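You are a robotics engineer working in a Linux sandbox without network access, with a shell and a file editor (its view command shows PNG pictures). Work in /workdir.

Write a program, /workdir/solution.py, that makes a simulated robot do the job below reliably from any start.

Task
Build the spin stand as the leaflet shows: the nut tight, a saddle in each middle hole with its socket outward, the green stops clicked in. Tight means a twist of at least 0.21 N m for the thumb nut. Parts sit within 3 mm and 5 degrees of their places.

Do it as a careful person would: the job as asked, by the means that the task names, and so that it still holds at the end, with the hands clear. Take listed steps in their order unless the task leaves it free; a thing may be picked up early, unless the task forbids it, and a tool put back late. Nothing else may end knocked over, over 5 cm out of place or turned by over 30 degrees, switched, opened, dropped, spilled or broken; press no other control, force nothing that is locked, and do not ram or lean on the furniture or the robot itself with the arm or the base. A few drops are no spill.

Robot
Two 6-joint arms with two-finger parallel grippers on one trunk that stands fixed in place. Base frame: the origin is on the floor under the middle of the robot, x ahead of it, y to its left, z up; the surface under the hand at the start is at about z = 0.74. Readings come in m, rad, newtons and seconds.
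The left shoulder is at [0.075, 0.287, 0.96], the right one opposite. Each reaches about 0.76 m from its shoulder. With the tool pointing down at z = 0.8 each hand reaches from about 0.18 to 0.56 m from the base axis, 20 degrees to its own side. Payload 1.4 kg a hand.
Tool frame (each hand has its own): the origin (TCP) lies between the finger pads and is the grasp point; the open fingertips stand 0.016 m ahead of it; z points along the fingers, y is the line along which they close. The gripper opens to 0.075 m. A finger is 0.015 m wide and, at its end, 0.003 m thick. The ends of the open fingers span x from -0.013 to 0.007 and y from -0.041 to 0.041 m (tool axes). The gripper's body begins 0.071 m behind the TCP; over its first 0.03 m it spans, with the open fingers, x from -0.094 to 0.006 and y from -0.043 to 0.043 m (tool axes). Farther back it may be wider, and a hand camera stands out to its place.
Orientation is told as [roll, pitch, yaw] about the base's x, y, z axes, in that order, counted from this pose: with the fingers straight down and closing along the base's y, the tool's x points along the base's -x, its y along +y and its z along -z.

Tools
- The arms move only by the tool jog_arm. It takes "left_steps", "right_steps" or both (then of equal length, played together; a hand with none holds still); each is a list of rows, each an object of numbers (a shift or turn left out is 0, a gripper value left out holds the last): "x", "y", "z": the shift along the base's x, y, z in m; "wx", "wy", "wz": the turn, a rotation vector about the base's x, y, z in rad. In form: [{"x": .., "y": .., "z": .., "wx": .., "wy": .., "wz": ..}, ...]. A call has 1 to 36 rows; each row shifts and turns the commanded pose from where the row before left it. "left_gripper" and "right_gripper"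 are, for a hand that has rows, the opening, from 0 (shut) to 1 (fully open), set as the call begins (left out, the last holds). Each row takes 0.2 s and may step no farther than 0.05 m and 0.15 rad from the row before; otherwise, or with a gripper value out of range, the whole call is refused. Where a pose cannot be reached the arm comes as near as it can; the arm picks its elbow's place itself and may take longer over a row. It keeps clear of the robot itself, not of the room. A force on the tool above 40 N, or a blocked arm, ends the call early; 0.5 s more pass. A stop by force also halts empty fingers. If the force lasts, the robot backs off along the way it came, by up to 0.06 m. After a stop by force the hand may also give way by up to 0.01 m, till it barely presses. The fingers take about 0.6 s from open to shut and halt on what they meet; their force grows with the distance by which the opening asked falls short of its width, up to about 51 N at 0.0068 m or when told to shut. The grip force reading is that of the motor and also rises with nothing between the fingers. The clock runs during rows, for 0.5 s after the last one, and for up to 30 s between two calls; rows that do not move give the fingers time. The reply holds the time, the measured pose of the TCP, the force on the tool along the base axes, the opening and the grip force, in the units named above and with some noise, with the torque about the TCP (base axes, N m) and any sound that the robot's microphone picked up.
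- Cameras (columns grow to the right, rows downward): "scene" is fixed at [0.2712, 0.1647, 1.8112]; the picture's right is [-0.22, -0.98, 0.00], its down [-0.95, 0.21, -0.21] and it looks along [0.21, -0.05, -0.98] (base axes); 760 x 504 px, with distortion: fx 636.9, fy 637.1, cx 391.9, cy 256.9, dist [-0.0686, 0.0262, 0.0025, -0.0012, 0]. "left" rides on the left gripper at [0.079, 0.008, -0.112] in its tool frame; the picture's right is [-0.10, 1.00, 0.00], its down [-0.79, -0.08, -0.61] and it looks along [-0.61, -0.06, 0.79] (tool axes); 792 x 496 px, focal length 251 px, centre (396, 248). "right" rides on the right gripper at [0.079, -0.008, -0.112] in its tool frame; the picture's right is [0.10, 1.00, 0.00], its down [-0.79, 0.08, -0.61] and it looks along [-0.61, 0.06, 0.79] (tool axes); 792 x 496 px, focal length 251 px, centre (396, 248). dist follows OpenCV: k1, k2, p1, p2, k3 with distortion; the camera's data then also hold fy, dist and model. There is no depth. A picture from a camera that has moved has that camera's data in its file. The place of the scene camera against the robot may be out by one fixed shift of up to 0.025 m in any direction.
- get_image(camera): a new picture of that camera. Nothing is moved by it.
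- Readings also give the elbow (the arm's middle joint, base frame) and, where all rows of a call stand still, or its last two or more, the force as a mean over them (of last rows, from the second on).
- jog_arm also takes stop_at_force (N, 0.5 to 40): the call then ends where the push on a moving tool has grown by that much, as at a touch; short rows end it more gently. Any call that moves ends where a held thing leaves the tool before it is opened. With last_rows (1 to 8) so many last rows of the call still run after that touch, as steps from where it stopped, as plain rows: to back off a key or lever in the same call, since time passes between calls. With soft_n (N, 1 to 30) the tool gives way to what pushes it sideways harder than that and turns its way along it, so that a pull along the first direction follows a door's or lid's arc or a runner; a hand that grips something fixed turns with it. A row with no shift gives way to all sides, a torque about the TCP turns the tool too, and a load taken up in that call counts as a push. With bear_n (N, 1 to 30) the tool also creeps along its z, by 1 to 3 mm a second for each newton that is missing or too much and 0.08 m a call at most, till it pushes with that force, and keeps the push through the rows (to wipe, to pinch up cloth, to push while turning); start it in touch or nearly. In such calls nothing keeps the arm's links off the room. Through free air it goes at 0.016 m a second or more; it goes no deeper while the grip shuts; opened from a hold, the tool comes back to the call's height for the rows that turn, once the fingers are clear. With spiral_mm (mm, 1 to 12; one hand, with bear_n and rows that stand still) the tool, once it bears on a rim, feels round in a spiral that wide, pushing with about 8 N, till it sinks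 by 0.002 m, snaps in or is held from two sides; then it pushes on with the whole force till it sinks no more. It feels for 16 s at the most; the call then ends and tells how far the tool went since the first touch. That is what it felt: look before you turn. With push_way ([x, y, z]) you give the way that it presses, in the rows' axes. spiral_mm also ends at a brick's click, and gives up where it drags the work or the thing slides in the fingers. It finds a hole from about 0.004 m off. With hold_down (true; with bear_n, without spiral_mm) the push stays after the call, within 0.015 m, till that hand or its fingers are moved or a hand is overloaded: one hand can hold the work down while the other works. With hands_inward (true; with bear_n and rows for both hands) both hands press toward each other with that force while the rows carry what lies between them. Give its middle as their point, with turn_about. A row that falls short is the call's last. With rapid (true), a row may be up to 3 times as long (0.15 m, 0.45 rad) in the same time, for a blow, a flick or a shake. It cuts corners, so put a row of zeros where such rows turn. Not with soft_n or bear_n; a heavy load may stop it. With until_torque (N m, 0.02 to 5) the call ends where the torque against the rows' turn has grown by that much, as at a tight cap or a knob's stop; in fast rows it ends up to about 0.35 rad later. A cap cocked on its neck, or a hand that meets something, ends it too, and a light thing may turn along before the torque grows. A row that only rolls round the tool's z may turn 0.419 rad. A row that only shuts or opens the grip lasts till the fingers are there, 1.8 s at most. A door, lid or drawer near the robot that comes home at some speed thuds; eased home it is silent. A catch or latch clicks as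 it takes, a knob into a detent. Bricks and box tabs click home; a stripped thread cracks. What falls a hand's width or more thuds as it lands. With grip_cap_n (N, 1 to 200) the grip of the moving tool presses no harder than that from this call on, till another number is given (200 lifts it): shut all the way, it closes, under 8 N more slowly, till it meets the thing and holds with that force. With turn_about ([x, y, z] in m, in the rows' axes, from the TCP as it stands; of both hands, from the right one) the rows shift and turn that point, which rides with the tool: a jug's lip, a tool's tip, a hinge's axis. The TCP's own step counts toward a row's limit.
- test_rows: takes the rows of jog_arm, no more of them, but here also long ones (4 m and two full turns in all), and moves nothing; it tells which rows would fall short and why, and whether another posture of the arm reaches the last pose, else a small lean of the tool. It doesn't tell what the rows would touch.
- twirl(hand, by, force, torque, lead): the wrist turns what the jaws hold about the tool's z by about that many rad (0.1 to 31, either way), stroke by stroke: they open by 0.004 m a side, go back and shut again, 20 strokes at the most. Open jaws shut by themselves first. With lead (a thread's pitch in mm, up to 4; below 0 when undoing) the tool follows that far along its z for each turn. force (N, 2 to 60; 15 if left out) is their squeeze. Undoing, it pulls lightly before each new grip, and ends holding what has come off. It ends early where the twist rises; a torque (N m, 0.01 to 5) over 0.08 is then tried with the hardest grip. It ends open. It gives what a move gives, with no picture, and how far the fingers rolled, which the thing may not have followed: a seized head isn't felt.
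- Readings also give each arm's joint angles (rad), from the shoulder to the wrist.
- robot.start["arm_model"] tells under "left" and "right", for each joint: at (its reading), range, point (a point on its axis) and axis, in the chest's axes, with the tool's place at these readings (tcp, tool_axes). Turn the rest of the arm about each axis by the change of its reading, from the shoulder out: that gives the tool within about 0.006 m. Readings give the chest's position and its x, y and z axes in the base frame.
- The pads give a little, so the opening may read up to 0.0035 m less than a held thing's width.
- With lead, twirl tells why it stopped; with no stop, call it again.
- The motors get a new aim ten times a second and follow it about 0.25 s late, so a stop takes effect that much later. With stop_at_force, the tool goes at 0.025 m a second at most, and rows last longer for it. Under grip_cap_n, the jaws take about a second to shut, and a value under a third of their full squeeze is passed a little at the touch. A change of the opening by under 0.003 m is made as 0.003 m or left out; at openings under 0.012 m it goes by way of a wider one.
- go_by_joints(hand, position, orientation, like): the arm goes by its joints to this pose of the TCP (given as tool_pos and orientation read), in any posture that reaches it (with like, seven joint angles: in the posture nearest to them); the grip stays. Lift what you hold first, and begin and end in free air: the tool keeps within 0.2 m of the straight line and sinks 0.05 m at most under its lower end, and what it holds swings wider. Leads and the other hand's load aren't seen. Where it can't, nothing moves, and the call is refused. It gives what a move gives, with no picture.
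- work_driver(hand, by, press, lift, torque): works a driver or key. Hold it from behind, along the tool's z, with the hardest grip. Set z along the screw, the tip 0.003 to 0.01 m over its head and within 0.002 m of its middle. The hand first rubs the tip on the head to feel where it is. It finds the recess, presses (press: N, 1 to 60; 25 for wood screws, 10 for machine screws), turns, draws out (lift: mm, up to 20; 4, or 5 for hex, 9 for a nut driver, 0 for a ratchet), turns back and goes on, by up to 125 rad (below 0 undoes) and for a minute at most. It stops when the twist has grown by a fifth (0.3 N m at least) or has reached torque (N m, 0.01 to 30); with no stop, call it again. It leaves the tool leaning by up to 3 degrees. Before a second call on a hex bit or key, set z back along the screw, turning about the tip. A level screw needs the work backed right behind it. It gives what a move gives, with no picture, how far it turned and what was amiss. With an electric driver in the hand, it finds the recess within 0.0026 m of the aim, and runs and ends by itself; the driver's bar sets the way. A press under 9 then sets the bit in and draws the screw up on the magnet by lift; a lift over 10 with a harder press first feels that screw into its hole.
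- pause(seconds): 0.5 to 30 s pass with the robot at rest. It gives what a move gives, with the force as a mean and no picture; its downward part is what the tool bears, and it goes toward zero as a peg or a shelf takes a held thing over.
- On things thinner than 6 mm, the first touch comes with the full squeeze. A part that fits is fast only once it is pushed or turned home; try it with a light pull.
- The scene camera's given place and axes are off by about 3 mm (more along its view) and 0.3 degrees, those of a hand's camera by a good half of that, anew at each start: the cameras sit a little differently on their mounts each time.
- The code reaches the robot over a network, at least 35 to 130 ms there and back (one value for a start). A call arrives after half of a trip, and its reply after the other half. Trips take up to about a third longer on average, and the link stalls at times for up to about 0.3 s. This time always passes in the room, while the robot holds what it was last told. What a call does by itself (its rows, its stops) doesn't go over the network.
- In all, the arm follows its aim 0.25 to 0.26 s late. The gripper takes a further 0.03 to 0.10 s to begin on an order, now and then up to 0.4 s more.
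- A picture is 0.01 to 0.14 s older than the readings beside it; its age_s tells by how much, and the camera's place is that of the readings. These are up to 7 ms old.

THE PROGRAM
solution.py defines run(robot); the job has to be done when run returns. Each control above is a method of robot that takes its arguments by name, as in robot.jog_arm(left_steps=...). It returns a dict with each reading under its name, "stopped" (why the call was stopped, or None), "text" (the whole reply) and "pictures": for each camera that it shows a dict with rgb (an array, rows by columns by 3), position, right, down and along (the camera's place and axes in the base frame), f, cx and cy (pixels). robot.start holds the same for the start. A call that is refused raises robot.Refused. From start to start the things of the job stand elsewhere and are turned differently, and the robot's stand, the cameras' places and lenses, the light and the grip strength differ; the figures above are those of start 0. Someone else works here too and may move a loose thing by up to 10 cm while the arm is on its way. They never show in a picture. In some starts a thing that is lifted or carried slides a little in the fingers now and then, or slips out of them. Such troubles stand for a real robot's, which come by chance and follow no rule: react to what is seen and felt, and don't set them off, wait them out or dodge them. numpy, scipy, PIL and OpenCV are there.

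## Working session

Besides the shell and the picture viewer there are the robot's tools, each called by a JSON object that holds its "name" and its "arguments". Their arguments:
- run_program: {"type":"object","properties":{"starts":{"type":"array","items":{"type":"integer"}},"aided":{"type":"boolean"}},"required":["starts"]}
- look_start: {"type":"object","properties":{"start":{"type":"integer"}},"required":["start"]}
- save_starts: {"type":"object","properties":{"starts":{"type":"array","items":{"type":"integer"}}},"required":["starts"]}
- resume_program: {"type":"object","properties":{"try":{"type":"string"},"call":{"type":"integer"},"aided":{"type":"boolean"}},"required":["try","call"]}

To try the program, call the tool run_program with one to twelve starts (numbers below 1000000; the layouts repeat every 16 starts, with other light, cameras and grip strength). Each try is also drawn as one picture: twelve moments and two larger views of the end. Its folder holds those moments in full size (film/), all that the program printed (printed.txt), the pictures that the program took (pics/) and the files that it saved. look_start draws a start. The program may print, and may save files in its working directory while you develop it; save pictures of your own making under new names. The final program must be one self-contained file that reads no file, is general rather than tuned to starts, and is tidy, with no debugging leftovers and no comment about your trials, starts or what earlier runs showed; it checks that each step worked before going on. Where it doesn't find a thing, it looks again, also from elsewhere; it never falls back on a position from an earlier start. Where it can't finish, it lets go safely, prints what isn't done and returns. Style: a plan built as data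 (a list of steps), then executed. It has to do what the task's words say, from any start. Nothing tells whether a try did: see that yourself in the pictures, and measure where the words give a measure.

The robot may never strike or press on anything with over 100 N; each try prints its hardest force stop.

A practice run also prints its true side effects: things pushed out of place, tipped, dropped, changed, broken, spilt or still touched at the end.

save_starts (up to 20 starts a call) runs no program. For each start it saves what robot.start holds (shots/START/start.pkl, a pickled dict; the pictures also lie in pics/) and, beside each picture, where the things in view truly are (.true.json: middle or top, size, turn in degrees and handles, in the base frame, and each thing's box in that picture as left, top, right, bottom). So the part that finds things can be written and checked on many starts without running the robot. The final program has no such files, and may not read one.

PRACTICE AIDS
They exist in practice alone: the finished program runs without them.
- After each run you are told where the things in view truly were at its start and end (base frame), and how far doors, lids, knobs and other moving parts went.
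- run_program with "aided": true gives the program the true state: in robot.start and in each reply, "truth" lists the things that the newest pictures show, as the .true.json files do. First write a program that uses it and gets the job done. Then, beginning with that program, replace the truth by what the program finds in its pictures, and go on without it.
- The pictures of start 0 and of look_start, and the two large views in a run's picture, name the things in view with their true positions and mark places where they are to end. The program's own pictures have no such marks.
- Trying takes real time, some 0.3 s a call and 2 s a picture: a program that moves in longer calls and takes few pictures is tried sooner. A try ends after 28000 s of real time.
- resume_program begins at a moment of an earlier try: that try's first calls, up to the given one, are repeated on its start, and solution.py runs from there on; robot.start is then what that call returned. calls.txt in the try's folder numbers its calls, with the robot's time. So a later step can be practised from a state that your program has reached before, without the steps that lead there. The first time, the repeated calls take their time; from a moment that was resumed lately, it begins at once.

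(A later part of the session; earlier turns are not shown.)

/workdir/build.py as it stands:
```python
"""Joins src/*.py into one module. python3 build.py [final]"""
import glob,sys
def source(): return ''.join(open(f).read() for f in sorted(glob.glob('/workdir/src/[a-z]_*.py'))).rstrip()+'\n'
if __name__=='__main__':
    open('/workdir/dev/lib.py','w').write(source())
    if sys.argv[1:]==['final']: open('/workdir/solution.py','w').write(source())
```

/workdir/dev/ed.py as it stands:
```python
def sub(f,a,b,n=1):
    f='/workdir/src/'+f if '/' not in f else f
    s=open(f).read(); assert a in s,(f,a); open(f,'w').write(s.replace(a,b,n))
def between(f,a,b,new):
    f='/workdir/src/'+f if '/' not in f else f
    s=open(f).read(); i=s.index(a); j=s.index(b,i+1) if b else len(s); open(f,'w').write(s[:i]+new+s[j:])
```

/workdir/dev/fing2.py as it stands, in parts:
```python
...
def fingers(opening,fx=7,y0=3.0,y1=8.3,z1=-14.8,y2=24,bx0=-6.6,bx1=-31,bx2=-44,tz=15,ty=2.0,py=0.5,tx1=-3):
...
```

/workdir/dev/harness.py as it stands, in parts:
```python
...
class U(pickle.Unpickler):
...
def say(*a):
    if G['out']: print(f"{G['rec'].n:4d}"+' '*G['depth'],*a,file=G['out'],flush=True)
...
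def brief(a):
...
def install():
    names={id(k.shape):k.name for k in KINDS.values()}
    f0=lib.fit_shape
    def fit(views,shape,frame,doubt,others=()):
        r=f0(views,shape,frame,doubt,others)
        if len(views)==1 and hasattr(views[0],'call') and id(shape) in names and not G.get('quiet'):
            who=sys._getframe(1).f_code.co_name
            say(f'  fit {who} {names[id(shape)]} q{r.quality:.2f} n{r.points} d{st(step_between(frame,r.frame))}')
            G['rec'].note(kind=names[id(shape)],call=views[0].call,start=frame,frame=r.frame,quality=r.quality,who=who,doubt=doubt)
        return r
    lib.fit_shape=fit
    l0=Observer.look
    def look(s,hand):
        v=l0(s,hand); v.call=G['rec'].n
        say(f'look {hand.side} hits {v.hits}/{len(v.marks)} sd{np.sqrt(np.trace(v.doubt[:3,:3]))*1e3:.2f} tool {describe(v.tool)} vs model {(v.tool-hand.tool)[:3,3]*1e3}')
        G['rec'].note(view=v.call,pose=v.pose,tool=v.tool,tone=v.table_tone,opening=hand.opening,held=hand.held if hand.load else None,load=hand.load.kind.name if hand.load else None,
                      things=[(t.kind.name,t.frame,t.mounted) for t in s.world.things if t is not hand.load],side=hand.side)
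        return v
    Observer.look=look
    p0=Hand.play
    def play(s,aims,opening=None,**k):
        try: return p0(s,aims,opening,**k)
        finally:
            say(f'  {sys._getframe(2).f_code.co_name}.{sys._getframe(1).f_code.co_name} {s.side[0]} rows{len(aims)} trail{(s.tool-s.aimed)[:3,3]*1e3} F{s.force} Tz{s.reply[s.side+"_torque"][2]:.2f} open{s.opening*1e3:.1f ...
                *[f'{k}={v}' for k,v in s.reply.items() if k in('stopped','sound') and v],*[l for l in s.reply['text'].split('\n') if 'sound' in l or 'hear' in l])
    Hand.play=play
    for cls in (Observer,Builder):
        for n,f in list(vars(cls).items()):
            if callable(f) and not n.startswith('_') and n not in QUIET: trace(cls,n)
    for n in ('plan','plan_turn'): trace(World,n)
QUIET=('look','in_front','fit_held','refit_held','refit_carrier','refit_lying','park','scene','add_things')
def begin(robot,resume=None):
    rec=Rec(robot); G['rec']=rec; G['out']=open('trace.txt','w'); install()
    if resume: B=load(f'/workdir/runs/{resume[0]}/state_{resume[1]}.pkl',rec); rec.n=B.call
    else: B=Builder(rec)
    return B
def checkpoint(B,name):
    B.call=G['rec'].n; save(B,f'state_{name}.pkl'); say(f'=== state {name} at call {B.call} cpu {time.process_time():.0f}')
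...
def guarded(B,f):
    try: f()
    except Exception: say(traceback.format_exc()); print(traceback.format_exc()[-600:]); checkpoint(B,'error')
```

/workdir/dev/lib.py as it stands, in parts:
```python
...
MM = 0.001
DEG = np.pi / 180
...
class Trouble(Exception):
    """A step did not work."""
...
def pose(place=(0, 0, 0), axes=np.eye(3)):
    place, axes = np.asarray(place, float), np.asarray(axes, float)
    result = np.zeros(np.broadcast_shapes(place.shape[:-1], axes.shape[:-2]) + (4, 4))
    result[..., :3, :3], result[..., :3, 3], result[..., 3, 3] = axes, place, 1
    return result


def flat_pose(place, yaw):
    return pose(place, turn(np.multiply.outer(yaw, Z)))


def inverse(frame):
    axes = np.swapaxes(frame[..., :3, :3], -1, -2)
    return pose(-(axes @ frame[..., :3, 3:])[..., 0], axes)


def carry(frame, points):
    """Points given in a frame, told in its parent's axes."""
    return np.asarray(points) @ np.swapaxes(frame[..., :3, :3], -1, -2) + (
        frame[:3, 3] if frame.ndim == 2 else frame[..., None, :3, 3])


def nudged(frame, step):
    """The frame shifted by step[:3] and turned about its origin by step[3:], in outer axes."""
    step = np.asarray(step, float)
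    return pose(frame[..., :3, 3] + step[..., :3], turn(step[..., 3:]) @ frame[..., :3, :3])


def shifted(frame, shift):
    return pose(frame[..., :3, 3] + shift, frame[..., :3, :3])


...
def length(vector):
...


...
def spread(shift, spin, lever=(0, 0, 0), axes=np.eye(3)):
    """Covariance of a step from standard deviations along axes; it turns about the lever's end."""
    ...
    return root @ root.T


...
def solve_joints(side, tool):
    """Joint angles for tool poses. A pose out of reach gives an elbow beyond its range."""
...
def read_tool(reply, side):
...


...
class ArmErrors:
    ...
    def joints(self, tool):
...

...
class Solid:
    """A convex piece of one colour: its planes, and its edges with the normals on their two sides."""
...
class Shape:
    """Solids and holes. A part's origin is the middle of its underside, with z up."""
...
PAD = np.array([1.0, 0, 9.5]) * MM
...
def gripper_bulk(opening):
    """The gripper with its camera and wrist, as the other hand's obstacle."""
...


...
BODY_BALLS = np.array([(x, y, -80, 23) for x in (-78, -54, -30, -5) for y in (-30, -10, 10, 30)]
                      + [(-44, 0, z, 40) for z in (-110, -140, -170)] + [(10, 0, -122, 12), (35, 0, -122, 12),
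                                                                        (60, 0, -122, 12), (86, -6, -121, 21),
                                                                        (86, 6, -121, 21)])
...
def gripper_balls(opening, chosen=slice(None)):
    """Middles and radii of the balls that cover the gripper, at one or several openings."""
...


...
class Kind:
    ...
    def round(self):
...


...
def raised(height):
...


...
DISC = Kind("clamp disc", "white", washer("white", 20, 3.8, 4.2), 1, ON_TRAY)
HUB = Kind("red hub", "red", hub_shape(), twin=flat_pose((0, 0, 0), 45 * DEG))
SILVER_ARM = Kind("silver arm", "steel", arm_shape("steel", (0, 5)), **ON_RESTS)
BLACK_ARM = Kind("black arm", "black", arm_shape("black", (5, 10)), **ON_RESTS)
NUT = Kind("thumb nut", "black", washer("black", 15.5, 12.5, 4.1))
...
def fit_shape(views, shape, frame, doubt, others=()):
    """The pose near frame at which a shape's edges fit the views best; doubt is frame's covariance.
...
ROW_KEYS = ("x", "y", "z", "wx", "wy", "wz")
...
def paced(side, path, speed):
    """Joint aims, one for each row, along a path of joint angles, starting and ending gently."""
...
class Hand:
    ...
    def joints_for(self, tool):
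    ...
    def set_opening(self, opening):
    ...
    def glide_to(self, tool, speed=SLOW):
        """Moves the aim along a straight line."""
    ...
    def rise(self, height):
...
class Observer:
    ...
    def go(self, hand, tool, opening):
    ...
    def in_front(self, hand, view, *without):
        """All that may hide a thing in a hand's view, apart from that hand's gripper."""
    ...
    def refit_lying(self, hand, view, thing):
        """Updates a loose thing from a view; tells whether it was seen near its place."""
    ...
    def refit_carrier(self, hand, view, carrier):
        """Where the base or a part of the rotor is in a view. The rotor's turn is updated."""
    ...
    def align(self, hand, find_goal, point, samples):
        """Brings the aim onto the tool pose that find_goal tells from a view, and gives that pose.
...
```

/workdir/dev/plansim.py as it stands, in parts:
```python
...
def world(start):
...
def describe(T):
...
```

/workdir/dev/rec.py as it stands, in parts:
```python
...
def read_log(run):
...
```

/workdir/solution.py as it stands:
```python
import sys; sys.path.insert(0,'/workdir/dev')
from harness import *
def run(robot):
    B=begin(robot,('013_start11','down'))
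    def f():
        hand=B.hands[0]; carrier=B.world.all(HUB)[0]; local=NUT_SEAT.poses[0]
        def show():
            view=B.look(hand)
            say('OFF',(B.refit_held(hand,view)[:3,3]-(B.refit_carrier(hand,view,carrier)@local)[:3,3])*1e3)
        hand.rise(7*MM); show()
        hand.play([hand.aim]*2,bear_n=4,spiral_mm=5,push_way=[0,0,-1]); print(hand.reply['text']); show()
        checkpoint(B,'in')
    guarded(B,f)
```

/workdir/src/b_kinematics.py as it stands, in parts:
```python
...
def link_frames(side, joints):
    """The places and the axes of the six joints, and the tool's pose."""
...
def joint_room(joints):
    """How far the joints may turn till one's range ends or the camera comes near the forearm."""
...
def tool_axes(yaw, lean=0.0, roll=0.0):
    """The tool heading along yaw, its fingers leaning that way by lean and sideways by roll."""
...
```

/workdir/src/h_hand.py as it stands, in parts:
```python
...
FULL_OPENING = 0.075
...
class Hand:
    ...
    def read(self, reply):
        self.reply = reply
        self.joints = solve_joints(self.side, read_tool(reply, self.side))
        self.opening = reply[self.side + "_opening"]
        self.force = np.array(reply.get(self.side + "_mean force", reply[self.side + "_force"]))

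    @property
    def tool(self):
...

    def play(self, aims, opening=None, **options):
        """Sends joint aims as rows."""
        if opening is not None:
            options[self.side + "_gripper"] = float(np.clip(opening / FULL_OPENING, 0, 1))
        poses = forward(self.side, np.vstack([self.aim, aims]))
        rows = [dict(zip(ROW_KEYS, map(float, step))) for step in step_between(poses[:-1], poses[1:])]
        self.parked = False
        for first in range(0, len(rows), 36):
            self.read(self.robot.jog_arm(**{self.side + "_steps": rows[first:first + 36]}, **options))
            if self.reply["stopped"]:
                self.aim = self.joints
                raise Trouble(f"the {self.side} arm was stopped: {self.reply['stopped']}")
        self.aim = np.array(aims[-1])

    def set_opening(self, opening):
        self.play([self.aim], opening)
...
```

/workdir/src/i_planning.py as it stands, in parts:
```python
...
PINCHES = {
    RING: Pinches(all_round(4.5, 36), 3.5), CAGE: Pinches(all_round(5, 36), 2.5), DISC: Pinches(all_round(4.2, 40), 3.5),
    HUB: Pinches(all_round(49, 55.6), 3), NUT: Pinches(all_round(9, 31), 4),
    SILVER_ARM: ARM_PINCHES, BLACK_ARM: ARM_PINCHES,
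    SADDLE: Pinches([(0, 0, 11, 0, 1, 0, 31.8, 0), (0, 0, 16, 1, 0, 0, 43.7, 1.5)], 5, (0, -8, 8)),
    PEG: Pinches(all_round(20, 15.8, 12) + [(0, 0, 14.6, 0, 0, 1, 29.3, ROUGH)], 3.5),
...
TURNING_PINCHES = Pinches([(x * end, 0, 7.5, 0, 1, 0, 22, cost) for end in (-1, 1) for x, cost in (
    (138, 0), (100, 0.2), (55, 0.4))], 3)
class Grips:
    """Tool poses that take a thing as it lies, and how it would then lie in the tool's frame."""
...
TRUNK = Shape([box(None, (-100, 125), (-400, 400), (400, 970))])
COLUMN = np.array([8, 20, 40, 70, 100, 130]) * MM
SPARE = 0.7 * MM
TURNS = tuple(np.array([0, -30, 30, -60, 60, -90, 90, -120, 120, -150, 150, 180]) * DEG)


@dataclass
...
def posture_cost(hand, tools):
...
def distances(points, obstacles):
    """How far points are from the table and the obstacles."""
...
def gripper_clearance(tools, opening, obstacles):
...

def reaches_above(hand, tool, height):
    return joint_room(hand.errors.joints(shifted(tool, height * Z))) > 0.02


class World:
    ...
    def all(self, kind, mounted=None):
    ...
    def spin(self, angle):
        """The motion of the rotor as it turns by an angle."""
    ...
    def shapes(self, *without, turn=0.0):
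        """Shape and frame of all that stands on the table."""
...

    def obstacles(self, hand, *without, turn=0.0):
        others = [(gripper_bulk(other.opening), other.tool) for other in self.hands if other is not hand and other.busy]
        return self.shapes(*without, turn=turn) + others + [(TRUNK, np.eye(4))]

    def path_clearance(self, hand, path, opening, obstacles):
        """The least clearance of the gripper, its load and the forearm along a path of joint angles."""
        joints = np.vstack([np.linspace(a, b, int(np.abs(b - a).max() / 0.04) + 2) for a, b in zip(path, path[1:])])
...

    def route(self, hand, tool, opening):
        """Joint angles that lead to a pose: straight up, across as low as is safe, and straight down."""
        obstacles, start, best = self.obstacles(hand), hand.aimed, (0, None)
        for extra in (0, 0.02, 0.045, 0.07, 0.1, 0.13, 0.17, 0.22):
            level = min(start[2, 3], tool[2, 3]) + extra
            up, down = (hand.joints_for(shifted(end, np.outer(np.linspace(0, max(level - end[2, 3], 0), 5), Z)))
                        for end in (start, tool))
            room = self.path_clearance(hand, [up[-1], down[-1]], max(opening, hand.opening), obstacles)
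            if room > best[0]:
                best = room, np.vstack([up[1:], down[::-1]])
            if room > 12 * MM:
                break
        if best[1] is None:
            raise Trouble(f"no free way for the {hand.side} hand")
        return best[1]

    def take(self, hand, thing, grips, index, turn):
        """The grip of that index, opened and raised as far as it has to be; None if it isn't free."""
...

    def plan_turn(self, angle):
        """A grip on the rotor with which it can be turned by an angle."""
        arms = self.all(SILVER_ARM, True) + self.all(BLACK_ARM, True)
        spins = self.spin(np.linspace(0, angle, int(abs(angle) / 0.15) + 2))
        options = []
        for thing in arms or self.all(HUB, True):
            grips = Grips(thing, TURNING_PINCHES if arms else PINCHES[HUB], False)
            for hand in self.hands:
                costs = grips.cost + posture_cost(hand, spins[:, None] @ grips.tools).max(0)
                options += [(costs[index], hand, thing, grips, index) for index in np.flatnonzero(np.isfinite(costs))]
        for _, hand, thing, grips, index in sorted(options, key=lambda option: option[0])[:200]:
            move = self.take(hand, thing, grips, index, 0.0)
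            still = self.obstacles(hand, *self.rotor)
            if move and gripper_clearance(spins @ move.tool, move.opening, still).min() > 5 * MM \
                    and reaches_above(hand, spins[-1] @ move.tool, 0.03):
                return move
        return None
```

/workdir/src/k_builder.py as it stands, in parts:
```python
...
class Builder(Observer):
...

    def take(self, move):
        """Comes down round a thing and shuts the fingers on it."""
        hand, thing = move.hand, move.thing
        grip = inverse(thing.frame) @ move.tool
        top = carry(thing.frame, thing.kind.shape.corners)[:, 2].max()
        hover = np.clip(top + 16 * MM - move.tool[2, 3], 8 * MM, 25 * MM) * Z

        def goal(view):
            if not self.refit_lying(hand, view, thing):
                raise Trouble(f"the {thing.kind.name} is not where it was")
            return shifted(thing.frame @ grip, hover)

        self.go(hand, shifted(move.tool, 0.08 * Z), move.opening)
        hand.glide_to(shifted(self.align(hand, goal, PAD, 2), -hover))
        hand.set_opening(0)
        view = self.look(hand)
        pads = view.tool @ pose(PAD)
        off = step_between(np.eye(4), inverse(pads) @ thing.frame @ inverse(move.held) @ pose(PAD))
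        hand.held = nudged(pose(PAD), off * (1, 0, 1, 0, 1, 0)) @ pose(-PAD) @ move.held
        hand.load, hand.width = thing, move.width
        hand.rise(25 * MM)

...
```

```bash
cd /workdir; python3 - <<'E'
import sys; sys.path.insert(0,'dev')
from ed import *
between('i_planning.py','    def plan_turn(self, angle):',None,'''    def rotor_grips(self, hands, angle):
        """Grips on the rotor with which it can be turned by an angle, best first."""
        arms = self.all(SILVER_ARM, True) + self.all(BLACK_ARM, True)
        spins = self.spin(np.linspace(0, angle, int(abs(angle) / 0.15) + 2))
        options = []
        for thing in arms or self.all(HUB, True):
            grips = Grips(thing, TURNING_PINCHES if arms else PINCHES[HUB], False)
            for hand in hands:
                costs = grips.cost + posture_cost(hand, spins[:, None] @ grips.tools).max(0)
                options += [(costs[index], hand, thing, grips, index) for index in np.flatnonzero(np.isfinite(costs))]
        for cost, hand, thing, grips, index in sorted(options, key=lambda option: option[0])[:200]:
            move = self.take(hand, thing, grips, index, 0.0)
            still = self.obstacles(hand, *self.rotor)
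            if move and gripper_clearance(spins @ move.tool, move.opening, still).min() > 5 * MM \\
                    and reaches_above(hand, spins[-1] @ move.tool, 0.03):
                move.cost = cost
                yield move

    def stroke(self, hand, lean, holder):
        """The longest clockwise arc of tool poses round the nut that keeps clear of the holding hand."""
        axes = tool_axes(np.arange(180, -180, -4) * DEG, lean)
        tools = pose(self.axis + SCREWING_HEIGHT * Z - axes @ PAD, axes)
        free = ((joint_room(hand.errors.joints(tools)) > 0.09) & reaches_above(hand, tools, 0.03)
                & (gripper_clearance(tools, SCREWING_OPENING, [(gripper_bulk(holder.opening), holder.tool)]) > 8 * MM))
        runs = [list(run) for usable, run in itertools.groupby(range(len(free)), free.__getitem__) if usable]
        return tools[max(runs, key=len, default=[])[:40]]

    def plan_screwing(self):
        """A grip that holds the rotor, the other hand, and its stroke round the nut."""
        options = []
        for hand, other in (self.hands, self.hands[::-1]):
            for holder in itertools.islice(self.rotor_grips([other], 0.0), 0, 120, 8):
                options += [(holder, hand, self.stroke(hand, lean * DEG, holder)) for lean in (18, 26)]
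        return max(options, key=lambda option: len(option[2]) - 4 * option[0].cost)


''')
sub('i_planning.py',"SPARE = 0.7 * MM\n","SPARE = 0.7 * MM\nSCREWING_HEIGHT = 119 * MM\nSCREWING_OPENING = 48 * MM\n")
sub('dev/../dev/harness.py',"('plan','plan_turn')","('plan',)")
sub('h_hand.py','''    def play(self, aims, opening=None, **options):
        """Sends joint aims as rows."""
        if opening is not None:
            options[self.side + "_gripper"] = float(np.clip(opening / FULL_OPENING, 0, 1))
''','''    def play(self, aims, opening=None, **stops):
        """Sends joint aims as rows. Tells whether they ended early, as the stops allow."""
        grip = {} if opening is None else {self.side + "_gripper": float(np.clip(opening / FULL_OPENING, 0, 1))}
''')
sub('h_hand.py','''rows[first:first + 36]}, **options))
            if self.reply["stopped"]:
                self.aim = self.joints
''','''rows[first:first + 36]}, **grip, **stops))
            if self.reply["stopped"]:
                self.aim = self.joints
                if stops:
                    return True
''')
sub('h_hand.py','''        self.aim = np.array(aims[-1])
''','''        self.aim = np.array(aims[-1])
        return False
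''')
sub('h_hand.py','''self.reply[self.side + "_force"]))''' if False else '''reply[self.side + "_force"]))
''','''reply[self.side + "_force"]))
        self.twist = reply[self.side + "_torque"][2]
''')
E
python3 build.py; cd dev; cat > /tmp/t.py <<'E'
import sys; sys.path.insert(0,'/workdir/dev')
from plansim import *
for start in range(16):
    W=world(start); b=W.axis
    if start>5: print(start,b,end=''); continue
    for yaw in (0,25,50,75):
        for k,z,a in ((HUB,44,0),(SILVER_ARM,94,0),(BLACK_ARM,94,90),(DISC,104,0),(NUT,115,0)):
            t=W.all(k)[0]; t.mounted=True; t.frame=flat_pose(b+z*MM*Z,(yaw+a)*DEG)
        t0=time.time(); holder,hand,arc=W.plan_screwing()
        print(start,b,yaw,f'{time.time()-t0:.1f}s',hand.side,len(arc)*4,describe(arc[0]),describe(arc[-1]),'holder',((holder.tool[:3,3]-b)*1e3).round(),describe(holder.tool),round(holder.cost,1))
E
python3 /tmp/t.py
```

```text
0 [0.458 0.06  0.74 ] 0 2.0s left 160 y60 l18 r0 y-96 l18 r0 holder [  -0. -143.  109.] y-90 l-28 r0 1.0
0 [0.458 0.06  0.74 ] 25 1.5s right 36 y96 l26 r0 y64 l26 r0 holder [-130.  -61.  109.] y25 l40 r0 0.6
0 [0.458 0.06  0.74 ] 50 1.4s right 28 y12 l26 r0 y-12 l26 r0 holder [ -91. -108.  110.] y50 l28 r0 0.5
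0 [0.458 0.06  0.74 ] 75 2.0s left 160 y72 l26 r0 y-84 l26 r0 holder [-139.   37.  109.] y165 l-36 r0 1.2
1 [0.458 0.16  0.74 ] 0 1.5s left 160 y52 l26 r0 y-104 l26 r0 holder [  -0. -142.  110.] y90 l28 r0 0.3
1 [0.458 0.16  0.74 ] 25 1.2s left 116 y-12 l26 r0 y-124 l26 r0 holder [-129.  -60.  110.] y25 l36 r0 0.5
1 [0.458 0.16  0.74 ] 50 1.2s left 140 y12 l26 r0 y-124 l26 r0 holder [ -91. -109.  110.] y50 l32 r0 0.4
1 [0.458 0.16  0.74 ] 75 1.2s left 160 y32 l18 r0 y-124 l18 r0 holder [ -37. -138.  110.] y75 l36 r0 0.5
2 [0.458 0.16  0.74 ] 0 1.5s left 160 y52 l26 r0 y-104 l26 r0 holder [  -0. -142.  110.] y90 l28 r0 0.3
2 [0.458 0.16  0.74 ] 25 1.2s left 116 y-12 l26 r0 y-124 l26 r0 holder [-129.  -60.  110.] y25 l36 r0 0.5
2 [0.458 0.16  0.74 ] 50 1.2s left 140 y12 l26 r0 y-124 l26 r0 holder [ -91. -109.  110.] y50 l32 r0 0.4
2 [0.458 0.16  0.74 ] 75 1.3s left 160 y32 l18 r0 y-124 l18 r0 holder [ -37. -138.  110.] y75 l36 r0 0.5
3 [0.458 0.06  0.74 ] 0 2.0s left 160 y60 l18 r0 y-96 l18 r0 holder [  -0. -143.  109.] y-90 l-28 r0 1.0
3 [0.458 0.06  0.74 ] 25 1.6s right 36 y96 l26 r0 y64 l26 r0 holder [-130.  -61.  109.] y25 l40 r0 0.6
3 [0.458 0.06  0.74 ] 50 1.5s right 28 y12 l26 r0 y-12 l26 r0 holder [ -91. -108.  110.] y50 l28 r0 0.5
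3 [0.458 0.06  0.74 ] 75 2.2s left 160 y72 l26 r0 y-84 l26 r0 holder [-139.   37.  109.] y165 l-36 r0 1.2
4 [0.458 0.11  0.74 ] 0 1.6s left 160 y52 l26 r0 y-104 l26 r0 holder [  -0. -142.  110.] y90 l28 r0 0.3Traceback (most recent call last):
  File "/tmp/t.py", line 10, in <module>
    print(start,b,yaw,f'{time.time()-t0:.1f}s',hand.side,len(arc)*4,describe(arc[0]),describe(arc[-1]),'holder',((holder.tool[:3,3]-b)*1e3).round(),describe(holder.tool),round(holder.cost,1))
                                                                             ~~~^^^
IndexError: index 0 is out of bounds for axis 0 with size 0
```

```bash
cd /workdir; python3 - <<'E'
import sys; sys.path.insert(0,'dev')
from ed import *
sub('i_planning.py','''            for hand in hands:
                costs = grips.cost + posture_cost(hand, spins[:, None] @ grips.tools).max(0)
''','''            off_axis = length((carry(grips.tools, BODY_BALLS[:, :3] * MM) - self.axis)[..., :2]).min(-1)
            for hand in hands:
                costs = grips.cost + posture_cost(hand, spins[:, None] @ grips.tools).max(0)
                costs += (np.maximum(0.17 - off_axis, 0) / 0.03) ** 2
''')
sub('i_planning.py',"0, 120, 8)","0, 24, 3)")
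sub('i_planning.py','best first."""\n        arms','best first: those that leave its middle free."""\n        arms')
E
python3 build.py; cd dev; sed -i 's/if start>5: print(start,b,end=.*$/if start not in (0,1,4,8,11): print(start,b[:2],end=""); continue/' /tmp/t.py; python3 /tmp/t.py
```

```text
0 [0.458 0.06  0.74 ] 0 0.6s left 160 y48 l18 r0 y-108 l18 r0 holder [  -0. -145.  108.] y90 l52 r0 1.3
0 [0.458 0.06  0.74 ] 25 0.6s right 112 y96 l26 r0 y-12 l26 r0 holder [-131.  -61.  108.] y-155 l-40 r0 1.6
0 [0.458 0.06  0.74 ] 50 0.6s left 152 y12 l26 r0 y-136 l26 r0 holder [ -91. -109.  110.] y50 l32 r0 3.7
0 [0.458 0.06  0.74 ] 75 0.6s left 160 y76 l18 r0 y-80 l18 r0 holder [-140.   37.  108.] y165 l-40 r0 1.6
1 [0.458 0.16  0.74 ] 0 0.6s left 160 y48 l18 r0 y-108 l18 r0 holder [  -0. -143.  109.] y90 l40 r0 2.0
1 [0.458 0.16  0.74 ] 25 0.6s left 116 y-12 l26 r0 y-124 l26 r0 holder [-130.  -61.  109.] y25 l40 r0 2.2
1 [0.458 0.16  0.74 ] 50 0.8s left 140 y8 l18 r0 y-128 l18 r0 holder [ -92. -109.  110.] y50 l36 r0 3.1
1 [0.458 0.16  0.74 ] 75 0.7s left 160 y32 l18 r0 y-124 l18 r0 holder [ -37. -138.  109.] y75 l40 r0 2.1
2 [0.458 0.16 ]3 [0.458 0.06 ]4 [0.458 0.11  0.74 ] 0 0.6s left 160 y48 l18 r0 y-108 l18 r0 holder [  -0. -144.  109.] y90 l48 r0 1.4
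4 [0.458 0.11  0.74 ] 25 0.6s left 120 y-12 l26 r0 y-128 l26 r0 holder [-129.  -60.  110.] y25 l36 r0 2.7
4 [0.458 0.11  0.74 ] 50 0.6s left 144 y12 l26 r0 y-128 l26 r0 holder [ -91. -109.  110.] y50 l32 r0 3.5
4 [0.458 0.11  0.74 ] 75 0.6s left 160 y32 l18 r0 y-124 l18 r0 holder [ -37. -139.  109.] y75 l44 r0 2.4
5 [0.508 0.11 ]6 [0.458 0.11 ]7 [0.458 0.06 ]8 [0.458 0.01  0.74 ] 0 0.9s left 160 y48 l18 r0 y-108 l18 r0 holder [  -0. -145.  108.] y90 l52 r0 1.3
8 [0.458 0.01  0.74 ] 25 1.0s right 160 y116 l26 r0 y-40 l26 r0 holder [-131.  -61.  108.] y-155 l-40 r0 1.6
8 [0.458 0.01  0.74 ] 50 1.1s left 140 y12 l26 r0 y-124 l26 r0 holder [ -91. -109.  110.] y50 l32 r0 3.7
8 [0.458 0.01  0.74 ] 75 0.9s right 160 y116 l26 r0 y-40 l26 r0 holder [ 37. 139. 109.] y-105 l48 r0 1.4
9 [0.508 0.11 ]10 [0.458 0.06 ]11 [ 0.458 -0.04   0.74 ] 0 0.9s right 160 y140 l18 r0 y-16 l18 r0 holder [  0. 145. 108.] y-90 l52 r0 1.3
11 [ 0.458 -0.04   0.74 ] 25 1.0s right 160 y140 l18 r0 y-16 l18 r0 holder [-131.  -61.  108.] y-155 l-40 r0 1.8
11 [ 0.458 -0.04   0.74 ] 50 1.0s left 132 y24 l26 r0 y-104 l26 r0 holder [-111.   93.  109.] y140 l-36 r0 2.0
11 [ 0.458 -0.04   0.74 ] 75 0.9s right 160 y140 l18 r0 y-16 l18 r0 holder [ 37. 140. 108.] y-105 l52 r0 1.4
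12 [0.508 0.01 ]13 [0.458 0.16 ]14 [0.458 0.06 ]15 [0.458 0.06 ]
```

```bash
cd /workdir; python3 - <<'E'
import sys; sys.path.insert(0,'dev')
from ed import *
between('i_planning.py','    def obstacles(self, hand','    def route(self','''    def obstacles(self, hand, *without, turn=0.0):
        others = [shape for other in self.hands if other is not hand and other.busy
                  for shape in arm_shapes(other, other.joints, other.opening)]
        return self.shapes(*without, turn=turn) + others + [(TRUNK, np.eye(4))]

''')
sub('i_planning.py','''def reaches_above(''','''def arm_shapes(hand, joints, opening):
    """The gripper and the links of an arm, as the other one's obstacles."""
    places = link_frames(hand.side, joints + hand.errors.values[5:])[0]
    cube = np.array(list(itertools.product((-0.035, 0.035), repeat=3)))
    links = [Solid((places[first:first + 2, None] + cube).reshape(-1, 3)) for first in (1, 2, 3)]
    return [(gripper_bulk(opening), hand.errors.tool(joints)), (Shape(links), np.eye(4))]


def arm_clearance(hand, joints, opening, obstacles):
    """The clearance of the gripper, its load and the forearm for rows of joint angles."""
    middles, radii = gripper_balls(opening)
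    if hand.load:
        edges = hand.load.kind.shape.edges
        load = carry(hand.held, edges[::len(edges) // 100 + 1, 0])
        middles, radii = np.vstack([middles, load]), np.r_[radii, np.zeros(len(load))]
    places = link_frames(hand.side, joints + hand.errors.values[5:])[0]
    forearm = np.linspace(places[:, 2], places[:, 3], 6, axis=1)
    points = np.concatenate([carry(hand.errors.tool(joints), middles), forearm], 1)
    return np.minimum((distances(points, obstacles) - np.r_[radii, np.full(6, 0.04)]).min(-1), joint_room(joints) + 0.02)


def reaches_above(''')
sub('i_planning.py','''            room = self.path_clearance(hand, [up[-1], down[-1]], max(opening, hand.opening), obstacles)
''','''            across = np.linspace(up[-1], down[-1], int(np.abs(down[-1] - up[-1]).max() / 0.04) + 2)
            room = arm_clearance(hand, across, max(opening, hand.opening), obstacles).min()
''')
between('i_planning.py','        free = ((joint_room(hand.errors.joints(tools)) > 0.09)','        runs = [','''        joints = hand.errors.joints(tools)
        free = (joint_room(joints) > 0.09) & reaches_above(hand, tools, 0.03)
        other = arm_shapes(holder.hand, holder.hand.errors.joints(holder.tool), holder.opening)
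        free[free] = arm_clearance(hand, joints[free], SCREWING_OPENING, other) > 12 * MM
''')
between('k_builder.py','    def take(self, move):','        view = self.look(hand)\n        pads','''    def reach(self, move):
        """Comes down round a thing with open fingers."""
        hand, thing = move.hand, move.thing
        grip = inverse(thing.frame) @ move.tool
        top = carry(thing.frame, thing.kind.shape.corners)[:, 2].max()
        hover = np.clip(top + 16 * MM - move.tool[2, 3], 8 * MM, 25 * MM) * Z

        def goal(view):
            if thing.mounted:
                return shifted(self.refit_carrier(hand, view, thing) @ grip, hover)
            if not self.refit_lying(hand, view, thing):
                raise Trouble(f"the {thing.kind.name} is not where it was")
            return shifted(thing.frame @ grip, hover)

        self.go(hand, shifted(move.tool, (0.04 if thing.mounted else 0.08) * Z), move.opening)
        hand.glide_to(shifted(self.align(hand, goal, PAD, 1 if thing.mounted else 2), -hover))

    def take(self, move):
        hand, thing = move.hand, move.thing
        self.reach(move)
        hand.set_opening(0)
''')
E
python3 build.py; cd dev; python3 /tmp/t.py | grep -v "^[124] "; cd ..
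cat > solution.py <<'E'
import sys; sys.path.insert(0,'/workdir/dev')
from harness import *
def run(robot):
    B=begin(robot,('014_start11','error'))
    def f():
        hand=B.hands[0]; nut=hand.load; hub=B.world.all(HUB)[0]
        for h in B.hands: h.twist=0
        hand.set_opening(0.044); hand.load=None; nut.mounted=True; nut.frame=hub.frame@raised(71.5)
        hand.rise(0.03)
        def height(hand):
            view=B.look(hand)
            r=lib.fit_shape([view],NUT.shape,nut.frame,spread((0.3*MM,0.3*MM,4*MM),(0.01,0.01,0)),B.in_front(hand,view,nut))
            say('NUT',(r.frame[:3,3]-hub.place)*1e3)
        height(hand)
        holder,hand,arc=B.world.plan_screwing(); say(brief(holder),hand.side,len(arc),describe(arc[0]),describe(arc[-1]))
        B.reach(holder); holder.hand.set_opening(holder.width+3*MM); holder.hand.busy=True
        mid=len(arc)//2
        B.go(hand,shifted(arc[mid],0.04*Z),SCREWING_OPENING)
        def goal(view):
            return shifted(arc[mid],B.refit_carrier(hand,view,hub)[:3,3]-hub.place+0.02*Z)
        hand.glide_to(shifted(B.align(hand,goal,PAD,2),-0.02*Z))
        checkpoint(B,'ready')
        for k in range(6):
            J=hand.joints_for(arc)
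            hand.play(np.vstack([hand.aim,paced(hand.side,[hand.aim,*J[(mid if k==0 else -1)::-1]],1.0)]),SCREWING_OPENING)
            hand.set_opening(0); height(hand)
            stopped=hand.play(paced(hand.side,J,0.6),until_torque=0.3)
            height(hand)
            if stopped: break
        hand.set_opening(SCREWING_OPENING)
        checkpoint(B,'six')
    guarded(B,f)
E
```

```text
0 [0.458 0.06  0.74 ] 0 0.6s left 160 y48 l18 r0 y-108 l18 r0 holder [  -0. -145.  108.] y90 l52 r0 1.3
0 [0.458 0.06  0.74 ] 25 0.6s right 112 y96 l26 r0 y-12 l26 r0 holder [-61. 130. 109.] y-65 l44 r0 2.0
0 [0.458 0.06  0.74 ] 50 0.7s left 148 y8 l26 r0 y-136 l26 r0 holder [ -91. -109.  110.] y50 l32 r0 3.7
0 [0.458 0.06  0.74 ] 75 0.6s left 160 y28 l18 r0 y-128 l18 r0 holder [ -37. -138.  109.] y75 l40 r0 2.0
5 [0.508 0.11 ]6 [0.458 0.11 ]7 [0.458 0.06 ]8 [0.458 0.01  0.74 ] 0 0.6s left 160 y48 l18 r0 y-108 l18 r0 holder [  -0. -145.  108.] y90 l52 r0 1.3
8 [0.458 0.01  0.74 ] 25 0.6s right 144 y116 l26 r0 y-24 l26 r0 holder [-60. 129. 110.] y-65 l36 r0 2.6
8 [0.458 0.01  0.74 ] 50 0.7s left 136 y8 l26 r0 y-124 l26 r0 holder [ -91. -109.  110.] y50 l32 r0 3.7
8 [0.458 0.01  0.74 ] 75 0.6s right 160 y116 l26 r0 y-40 l26 r0 holder [ 37. 139. 109.] y-105 l48 r0 1.4
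9 [0.508 0.11 ]10 [0.458 0.06 ]11 [ 0.458 -0.04   0.74 ] 0 0.6s right 160 y140 l18 r0 y-16 l18 r0 holder [  0. 145. 108.] y-90 l52 r0 1.3
11 [ 0.458 -0.04   0.74 ] 25 0.6s right 160 y140 l18 r0 y-16 l18 r0 holder [-61. 130. 109.] y-65 l40 r0 3.0
11 [ 0.458 -0.04   0.74 ] 50 0.6s right 140 y136 l26 r0 y-0 l26 r0 holder [-109.   91.  110.] y-40 l32 r0 3.9
11 [ 0.458 -0.04   0.74 ] 75 0.6s right 160 y140 l18 r0 y-16 l18 r0 holder [ 37. 140. 108.] y-105 l52 r0 1.4
12 [0.508 0.01 ]13 [0.458 0.16 ]14 [0.458 0.06 ]15 [0.458 0.06 ]
```

{"name": "resume_program", "arguments": {"try": "014_start11", "call": 278}}

```text
start 11: the program ran to its end; ended at 568 s after 53 calls; force stops 0; side effects: none; picture: runs/015_start11/film.png
truly, at the start (base frame, m): bearing ring middle [0.483, -0.165, 0.76], turned -90.0 degrees; ball cage middle [0.553, -0.165, 0.761], turned -90.0 degrees; bearing ring middle [0.483, -0.235, 0.76], turned -90.0 degrees; red hub middle [0.432, 0.327, 0.778], turned 113.0 degrees; silver arm middle [0.622, 0.156, 0.757], turned 95.0 degrees; black arm middle [0.628, -0.208, 0.757], turned -90.0 degrees; clamp disc middle [0.553, -0.235, 0.76], turned -90.0 degrees; yellow saddle middle [0.33, 0.071, 0.749], turned -88.0 degrees; yellow saddle middle [0.438, 0.232, 0.749], turned -50.0 degrees; yellow saddle middle [0.484, 0.108, 0.749], turned 61.0 degrees; yellow saddle middle [0.518, 0.242, 0.749], turned 13.0 degrees; thumb nut middle [0.423, 0.097, 0.746], turned -69.0 degrees; green stop peg middle [0.395, -0.221, 0.748], turned -10.0 degrees; green stop peg middle [0.399, -0.149, 0.748], turned -77.0 degrees; green stop peg middle [0.569, -0.095, 0.748], turned 105.0 degrees; green stop peg middle [0.485, -0.409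, 0.748], turned 57.0 degrees
truly, at the end (base frame, m): bearing ring middle [0.458, -0.04, 0.782], turned -64.0 degrees; ball cage middle [0.458, -0.04, 0.777], turned 69.0 degrees; bearing ring middle [0.458, -0.04, 0.772], turned -63.0 degrees; red hub middle [0.458, -0.04, 0.822], turned -26.0 degrees; silver arm middle [0.458, -0.04, 0.839], turned 66.0 degrees; black arm middle [0.458, -0.039, 0.839], turned 155.0 degrees; clamp disc middle [0.458, -0.04, 0.846], turned -69.0 degrees; yellow saddle middle [0.33, 0.071, 0.749], turned -88.0 degrees; yellow saddle middle [0.438, 0.232, 0.749], turned -50.0 degrees; yellow saddle middle [0.484, 0.108, 0.749], turned 61.0 degrees; yellow saddle middle [0.518, 0.242, 0.749], turned 13.0 degrees; thumb nut middle [0.458, -0.04, 0.858], turned 87.0 degrees; green stop peg middle [0.395, -0.221, 0.748], turned -10.0 degrees; green stop peg middle [0.399, -0.149, 0.748], turned -77.0 degrees; green stop peg middle [0.569, -0.095, 0.748], turned 105.0 degrees; green stop peg middle [0.485, -0.409, 0.748], turned 57.0 degrees
```

```bash
cd /workdir; grep -v "fit refit" runs/015_start11/trace.txt | cut -c1-170 | tail -90
```

```text
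 279   f.set_opening l rows1 trail[-0.3  0.5 -0.6] F[ 5.0 -2.5  1.2] Tz0.00 open44.4
 280   glide_to.follow l rows6 trail[ 1.3 -0.8  1.4] F[-8.7  5.4 -1.1] Tz0.01 open44.4
 281 look left hits 29/34 sd0.52 tool [467.7 -40.8 167.4] y65 l-22 r0 vs model [-0.3  0.3  0.0]
 281   fit height thumb nut q0.73 n89 d[-0.1  0.1 -0.5]mm [ 0.0 -0.1  0.0]deg
 281 NUT [ 0.2  0.0 71.0]
 281 [left silver arm@[465 -43  94] [521.5  89.7 108.7] y-113 l44 r-0 open34 turn0 c2.6] right 40 [466.2 -43.7 128.2] y144 l18 r0 [462.7 -42.1 128.2] y-12 l18 r0
 281 reach [left silver arm@[465 -43  94] [521.5  89.7 108.7] y-113 l44 r-0 open34 turn0 c2.6]
 281  go left [521.5  89.7 148.7] y-113 l44 r-0 0.034
 282     go.follow l rows26 trail[13.5 -2.5 -6.2] F[ 6.2 -3.1 -1.0] Tz0.01 open34.4
 282  align left . [1.0 0.0 9.5] 1
 283   look left hits 14/15 sd0.81 tool [533.3  85.2 140.1] y-113 l43 r3 vs model [-0.3 -0.1 -0.4]
 284     align.sink_to l rows12 trail[-3.6  1.8  1.4] F[ 6.2 -1.2 -0.7] Tz-0.01 open34.4
 285   look left hits 11/13 sd0.78 tool [516.5  92.7 125.0] y-113 l44 r-1 vs model [ 0.1  0.3 -0.3]
 286     align.sink_to l rows10 trail[-11.9   3.3   0.9] F[ 9.0 -1.2  1.5] Tz0.05 open34.4
 287   look left hits 13/15 sd0.67 tool [507.6  93.8 122.0] y-112 l45 r-4 vs model [-0.2  0.4  0.1]
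 288     align.sink_to l rows10 trail[-6.8  1.9  0.7] F[ 7.1 -0.3  0.1] Tz0.05 open34.4
 289   look left hits 12/14 sd0.66 tool [513.1  92.4 121.4] y-112 l44 r-2 vs model [-0.1  0.5 -0.1]
 290     align.sink_to l rows11 trail[-2.6  0.8  1.3] F[ 4.2 -1.2 -0.7] Tz0.06 open34.4
 291   look left hits 12/14 sd0.65 tool [517.7  90.5 121.5] y-112 l44 r-1 vs model [-0.1  0.2  0.2]
 291   -> [519.8  90.2 120.2] y-113 l44 r-0
 292    glide_to.follow l rows5 trail[-2.7  0.2  1.0] F[-2.2  1.4 -2.2] Tz0.03 open34.4
 293   f.set_opening l rows1 trail[-1.1 -0.1  2.6] F[-5.2  1.4 -1.2] Tz0.03 open25.2
 293 go right [463.7 -44.3 168.2] y64 l18 r0 0.048
 294    go.follow r rows16 trail[ 0.2 -3.8 -1.7] F[-6.8 -3.9 -1.3] Tz-0.09 open47.2
 294 align right . [1.0 0.0 9.5] 2
 295  look right hits 17/21 sd0.71 tool [465.1 -48.5 166.6] y63 l17 r-0 vs model [ 0.1 -0.2  0.0]
 296    align.sink_to r rows11 trail[-1.2  1.9 -0.6] F[3.3 1.9 1.3] Tz0.07 open47.2
 297  look right hits 16/20 sd0.66 tool [462.0 -41.2 150.3] y66 l18 r0 vs model [-0.3  0.2 -0.0]
 298    align.sink_to r rows10 trail[-0.4  0.5  1.4] F[-3.3 -2.6  1.7] Tz0.05 open47.2
 299  look right hits 17/22 sd0.63 tool [463.6 -43.5 150.2] y64 l18 r0 vs model [-0.2  0.2  0.1]
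 299  -> [463.8 -44.8 148.1] y64 l18 r-0
 300   glide_to.follow r rows7 trail[0.4 0.6 2.1] F[-1.6 -0.8  1.5] Tz0.05 open47.2
 300 === state ready at call 300 cpu 3
 301   guarded.f r rows14 trail[2.9 1.2 1.2] F[-8.7 -3.6 -1.2] Tz-0.04 open47.2
 302   f.set_opening r rows1 trail[ 0.3 -0.4  1.7] F[-2.3 -1.1  2.0] Tz0.00 open30.8
 303 look right hits 18/21 sd0.66 tool [467.8 -43.9 129.8] y143 l18 r-0 vs model [ 0.2 -0.1 -0.1]
 303   fit height thumb nut q0.53 n77 d[0.1 0.2 1.2]mm [-0.1 -0.1  0.0]deg
 303 NUT [ 0.3  0.2 72.7]
 304   guarded.f r rows36 trail[-0.8  0.2  0.8] F[-4.7 -3.1  1.7] Tz0.09 open30.8
 305 look right hits 40/49 sd0.44 tool [462.2 -41.9 129.4] y-12 l17 r-1 vs model [-0.1  0.1  0.0]
 305   fit height thumb nut q0.68 n76 d[0.0 0.0 0.6]mm [-0.1 -0.3  0.0]deg
 305 NUT [ 0.2 -0.0 72.1]
 306   guarded.f r rows24 trail[3.6 1.7 0.8] F[-5.6 -3.2 -0.2] Tz-0.06 open47.6
 307   f.set_opening r rows1 trail[ 0.8 -0.2  1.1] F[-4.1 -1.9  0.8] Tz-0.02 open30.8
 308 look right hits 19/22 sd0.70 tool [467.6 -44.0 128.9] y143 l18 r0 vs model [ 0.1 -0.1 -0.1]
 308   fit height thumb nut q0.55 n77 d[0.1 0.1 0.6]mm [-0.0 -0.1 -0.0]deg
 308 NUT [ 0.3  0.1 72.1]
 309   guarded.f r rows36 trail[0.3 0.1 0.2] F[-6.8 -4.7  0.2] Tz0.07 open30.8
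 310 look right hits 40/49 sd0.44 tool [462.6 -41.8 128.6] y-12 l17 r-0 vs model [-0.1  0.0  0.0]
 310   fit height thumb nut q0.68 n76 d[0.0 0.1 0.4]mm [-0.1 -0.3  0.0]deg
 310 NUT [ 0.2  0.1 71.9]
 311   guarded.f r rows24 trail[3.0 1.5 0.7] F[-8.1 -3.8 -0.6] Tz-0.06 open47.6
 312   f.set_opening r rows1 trail[ 1.1 -0.8  0.9] F[-0.6 -0.2  2.8] Tz-0.05 open30.4
 313 look right hits 18/20 sd0.72 tool [467.7 -44.1 129.1] y142 l18 r-0 vs model [0.1 0.0 0.0]
 313   fit height thumb nut q0.53 n74 d[ 0.1  0.2 -0.0]mm [0.1 0.2 0.0]deg
 313 NUT [ 0.4  0.1 71.5]
 314   guarded.f r rows36 trail[-0.3  0.1  0.5] F[-7.5 -4.5  0.3] Tz0.10 open30.4
 315 look right hits 38/50 sd0.45 tool [462.2 -41.9 128.6] y-12 l17 r-0 vs model [-0.1 -0.0  0.0]
 315   fit height thumb nut q0.65 n75 d[-0.0  0.1 -0.5]mm [-0.1 -0.4  0.0]deg
 315 NUT [ 0.2  0.0 71.0]
 316   guarded.f r rows24 trail[ 2.9  2.1 -0.2] F[-1.4 -0.9 -0.6] Tz-0.03 open47.6
 317   f.set_opening r rows1 trail[ 0.5 -0.5  0.3] F[-2.3 -1.1  1.8] Tz-0.02 open30.4
 318 look right hits 17/19 sd0.72 tool [467.2 -43.6 128.0] y143 l18 r0 vs model [ 0.1 -0.0 -0.0]
 318   fit height thumb nut q0.59 n74 d[ 0.1  0.2 -0.5]mm [-0.5 -0.3  0.0]deg
 318 NUT [ 0.4  0.2 71.0]
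 319   guarded.f r rows36 trail[ 0.1  0.4 -0.7] F[-6.5 -5.5  0.5] Tz0.09 open30.4
 320 look right hits 41/49 sd0.44 tool [462.9 -41.8 127.5] y-12 l18 r-0 vs model [-0.0 -0.1 -0.0]
 320   fit height thumb nut q0.67 n77 d[ 0.0  0.1 -1.2]mm [-0.1 -0.4 -0.0]deg
 320 NUT [ 0.2  0.1 70.3]
 321   guarded.f r rows24 trail[3.3 1.2 0.0] F[-7.6 -5.1 -1.0] Tz-0.06 open48.0
 322   f.set_opening r rows1 trail[ 0.1 -0.7  0.3] F[-8.9 -4.9 -0.3] Tz0.00 open30.0
 323 look right hits 19/22 sd0.70 tool [467.0 -43.4 128.6] y143 l18 r-0 vs model [ 0.1 -0.0  0.0]
 323   fit height thumb nut q0.55 n77 d[ 0.2  0.2 -1.2]mm [ 0.1  0.4 -0.0]deg
 323 NUT [ 0.4  0.2 70.3]
 324   guarded.f r rows36 trail[ 0.9 -0.2 -0.4] F[-6.7 -5.7  0.6] Tz0.09 open30.0
 325 look right hits 39/48 sd0.45 tool [463.6 -42.0 128.2] y-12 l17 r-1 vs model [-0.1  0.0  0.0]
 325   fit height thumb nut q0.68 n73 d[ 0.0  0.1 -1.3]mm [-0.0 -0.3  0.0]deg
 325 NUT [ 0.2  0.1 70.2]
 326   guarded.f r rows24 trail[3.4 1.8 0.8] F[-2.8 -0.8  0.6] Tz-0.04 open48.0
 327   f.set_opening r rows1 trail[ 0.7 -1.1 -0.2] F[-0.8 -0.3  1.7] Tz-0.06 open30.4
 328 look right hits 18/20 sd0.72 tool [467.2 -43.9 127.7] y142 l18 r0 vs model [ 0.1  0.0 -0.1]
 328   fit height thumb nut q0.54 n74 d[ 0.1  0.1 -1.5]mm [-0.5 -0.2 -0.0]deg
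 328 NUT [ 0.3  0.1 70.0]
 329   guarded.f r rows36 trail[ 0.2  0.7 -0.8] F[-7.4 -6.0  0.4] Tz0.09 open30.4
 330 look right hits 37/50 sd0.45 tool [462.9 -41.6 127.3] y-12 l17 r-1 vs model [ 0.0 -0.0 -0.0]
 330   fit height thumb nut q0.65 n74 d[ 0.0  0.2 -1.9]mm [-0.1 -0.1 -0.0]deg
 330 NUT [ 0.3  0.2 69.6]
 331   f.set_opening r rows1 trail[ 0.6  0.7 -0.8] F[-0.4 -0.9  1.3] Tz0.06 open48.4
 331 === state six at call 331 cpu 4
```

```bash
cd /workdir; cat dev/jt.py; python3 - <<'E'
import sys; sys.path.insert(0,'dev')
from rec import *
from lib import *
np.set_printoptions(precision=3,suppress=True,linewidth=200)
L=read_log('015_start11')
cmd=None
for e in L:
    if e[1]=='jog_arm' and 'left_steps' in e[2]:
        r=e[3]; T=read_tool(r,'left')
        if cmd is None: cmd=T
        else:
            for row in e[2]['left_steps']: cmd=nudged(cmd,[row[k] for k in ROW_KEYS])
        print(e[0],solve_joints('left',T),solve_joints('left',T)-solve_joints('left',cmd),joint_room(solve_joints('left',cmd)).round(3),[l for l in r['text'].split('\n') if 'reach' in l or 'short' in l])
E
cat > solution.py <<'E'
import sys; sys.path.insert(0,'/workdir/dev')
from harness import *
def run(robot):
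    B=begin(robot,('015_start11','six'))
    def f():
        hand=B.hands[1]; holder=B.hands[0]
        lean=18*DEG; axes=tool_axes(np.arange(144,-13,-4)*DEG,lean); arc=pose(B.world.axis+SCREWING_HEIGHT*Z-axes@PAD+(-0.0006,0.0,-0.001),axes)
        J=hand.joints_for(arc); at=len(J)-1
        for k in range(14):
            hand.play(np.vstack([hand.aim,paced(hand.side,[hand.aim,*J[at::-1]],1.0)]),SCREWING_OPENING)
            hand.set_opening(0)
            stopped=hand.play(paced(hand.side,J,0.6),until_torque=0.3)
            if stopped: break
        print(hand.reply['text']); say(describe(hand.tool))
        hand.set_opening(0); print(hand.reply['text']); say(describe(hand.tool))
        checkpoint(B,'tight')
    guarded(B,f)
E
```

```text
from tools import *
from rec import *
np.set_printoptions(precision=1,floatmode='fixed',formatter={'float':lambda v:f'{v:6.1f}'})
def moves(run):
    """(call, side, path of commanded joints, joints read)"""
    L=read_log(run); st=L[0][3]; cmd={h:read_tool(st,h) for h in ('left','right')}; out=[]
    for n,name,kw,r in L:
        if name=='jog_arm':
            for h in cmd:
                if h+'_steps' in kw:
                    P=[cmd[h]]
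                    for row in kw[h+'_steps']: P.append(nudged(P[-1],[row.get(k,0) for k in ROW_KEYS]))
                    cmd[h]=P[-1]; out.append((n,h,solve_joints(h,np.array(P)),solve_joints(h,read_tool(r,h)),r))
    return out
if __name__=='__main__':
    a,b=map(int,sys.argv[2:4])
    for n,h,Q,q,r in moves(sys.argv[1]):
        if a<=n<=b:
            k=len(Q)-1
            while k>0 and np.abs(Q[k]-Q[k-1]).max()>1e-7: k-=1
            print(n,h[0],len(Q)-1-k,'last',(Q[-1]-Q[k])*1e3,'err',(q-Q[-1])*1e3,'F',np.array(r[h+'_force']))
279 [-0.54   1.053 -0.813 -0.301 -0.334  1.657] [0. 0. 0. 0. 0. 0.] 0.107 []
280 [-0.539  1.063 -0.959 -0.179 -0.335  1.656] [-0.    -0.005  0.003 -0.011 -0.001  0.   ] 0.047 []
282 [-0.298  1.085 -0.949 -0.126 -0.699 -1.725] [-0.003 -0.019  0.05  -0.107  0.014  0.027] 0.033 []
284 [-0.292  1.077 -0.863 -0.113 -0.71  -1.748] [-0.001  0.007 -0.006 -0.046  0.014  0.009] 0.089 []
286 [-0.295  1.06  -0.812 -0.124 -0.715 -1.723] [-0.     0.008 -0.004  0.008  0.011  0.01 ] 0.109 []
288 [-0.296  1.058 -0.81  -0.153 -0.712 -1.725] [-0.001  0.006 -0.002  0.01   0.013  0.01 ] 0.109 []
290 [-0.296  1.08  -0.855 -0.14  -0.715 -1.73 ] [-0.     0.015 -0.022  0.017  0.011  0.013] 0.099 []
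292 [-0.298  1.07  -0.791 -0.201 -0.715 -1.732] [0.    0.003 0.002 0.003 0.006 0.012] 0.115 []
293 [-0.297  1.068 -0.793 -0.204 -0.716 -1.734] [ 0.001  0.001 -0.001 -0.     0.005  0.01 ] 0.115 []
```

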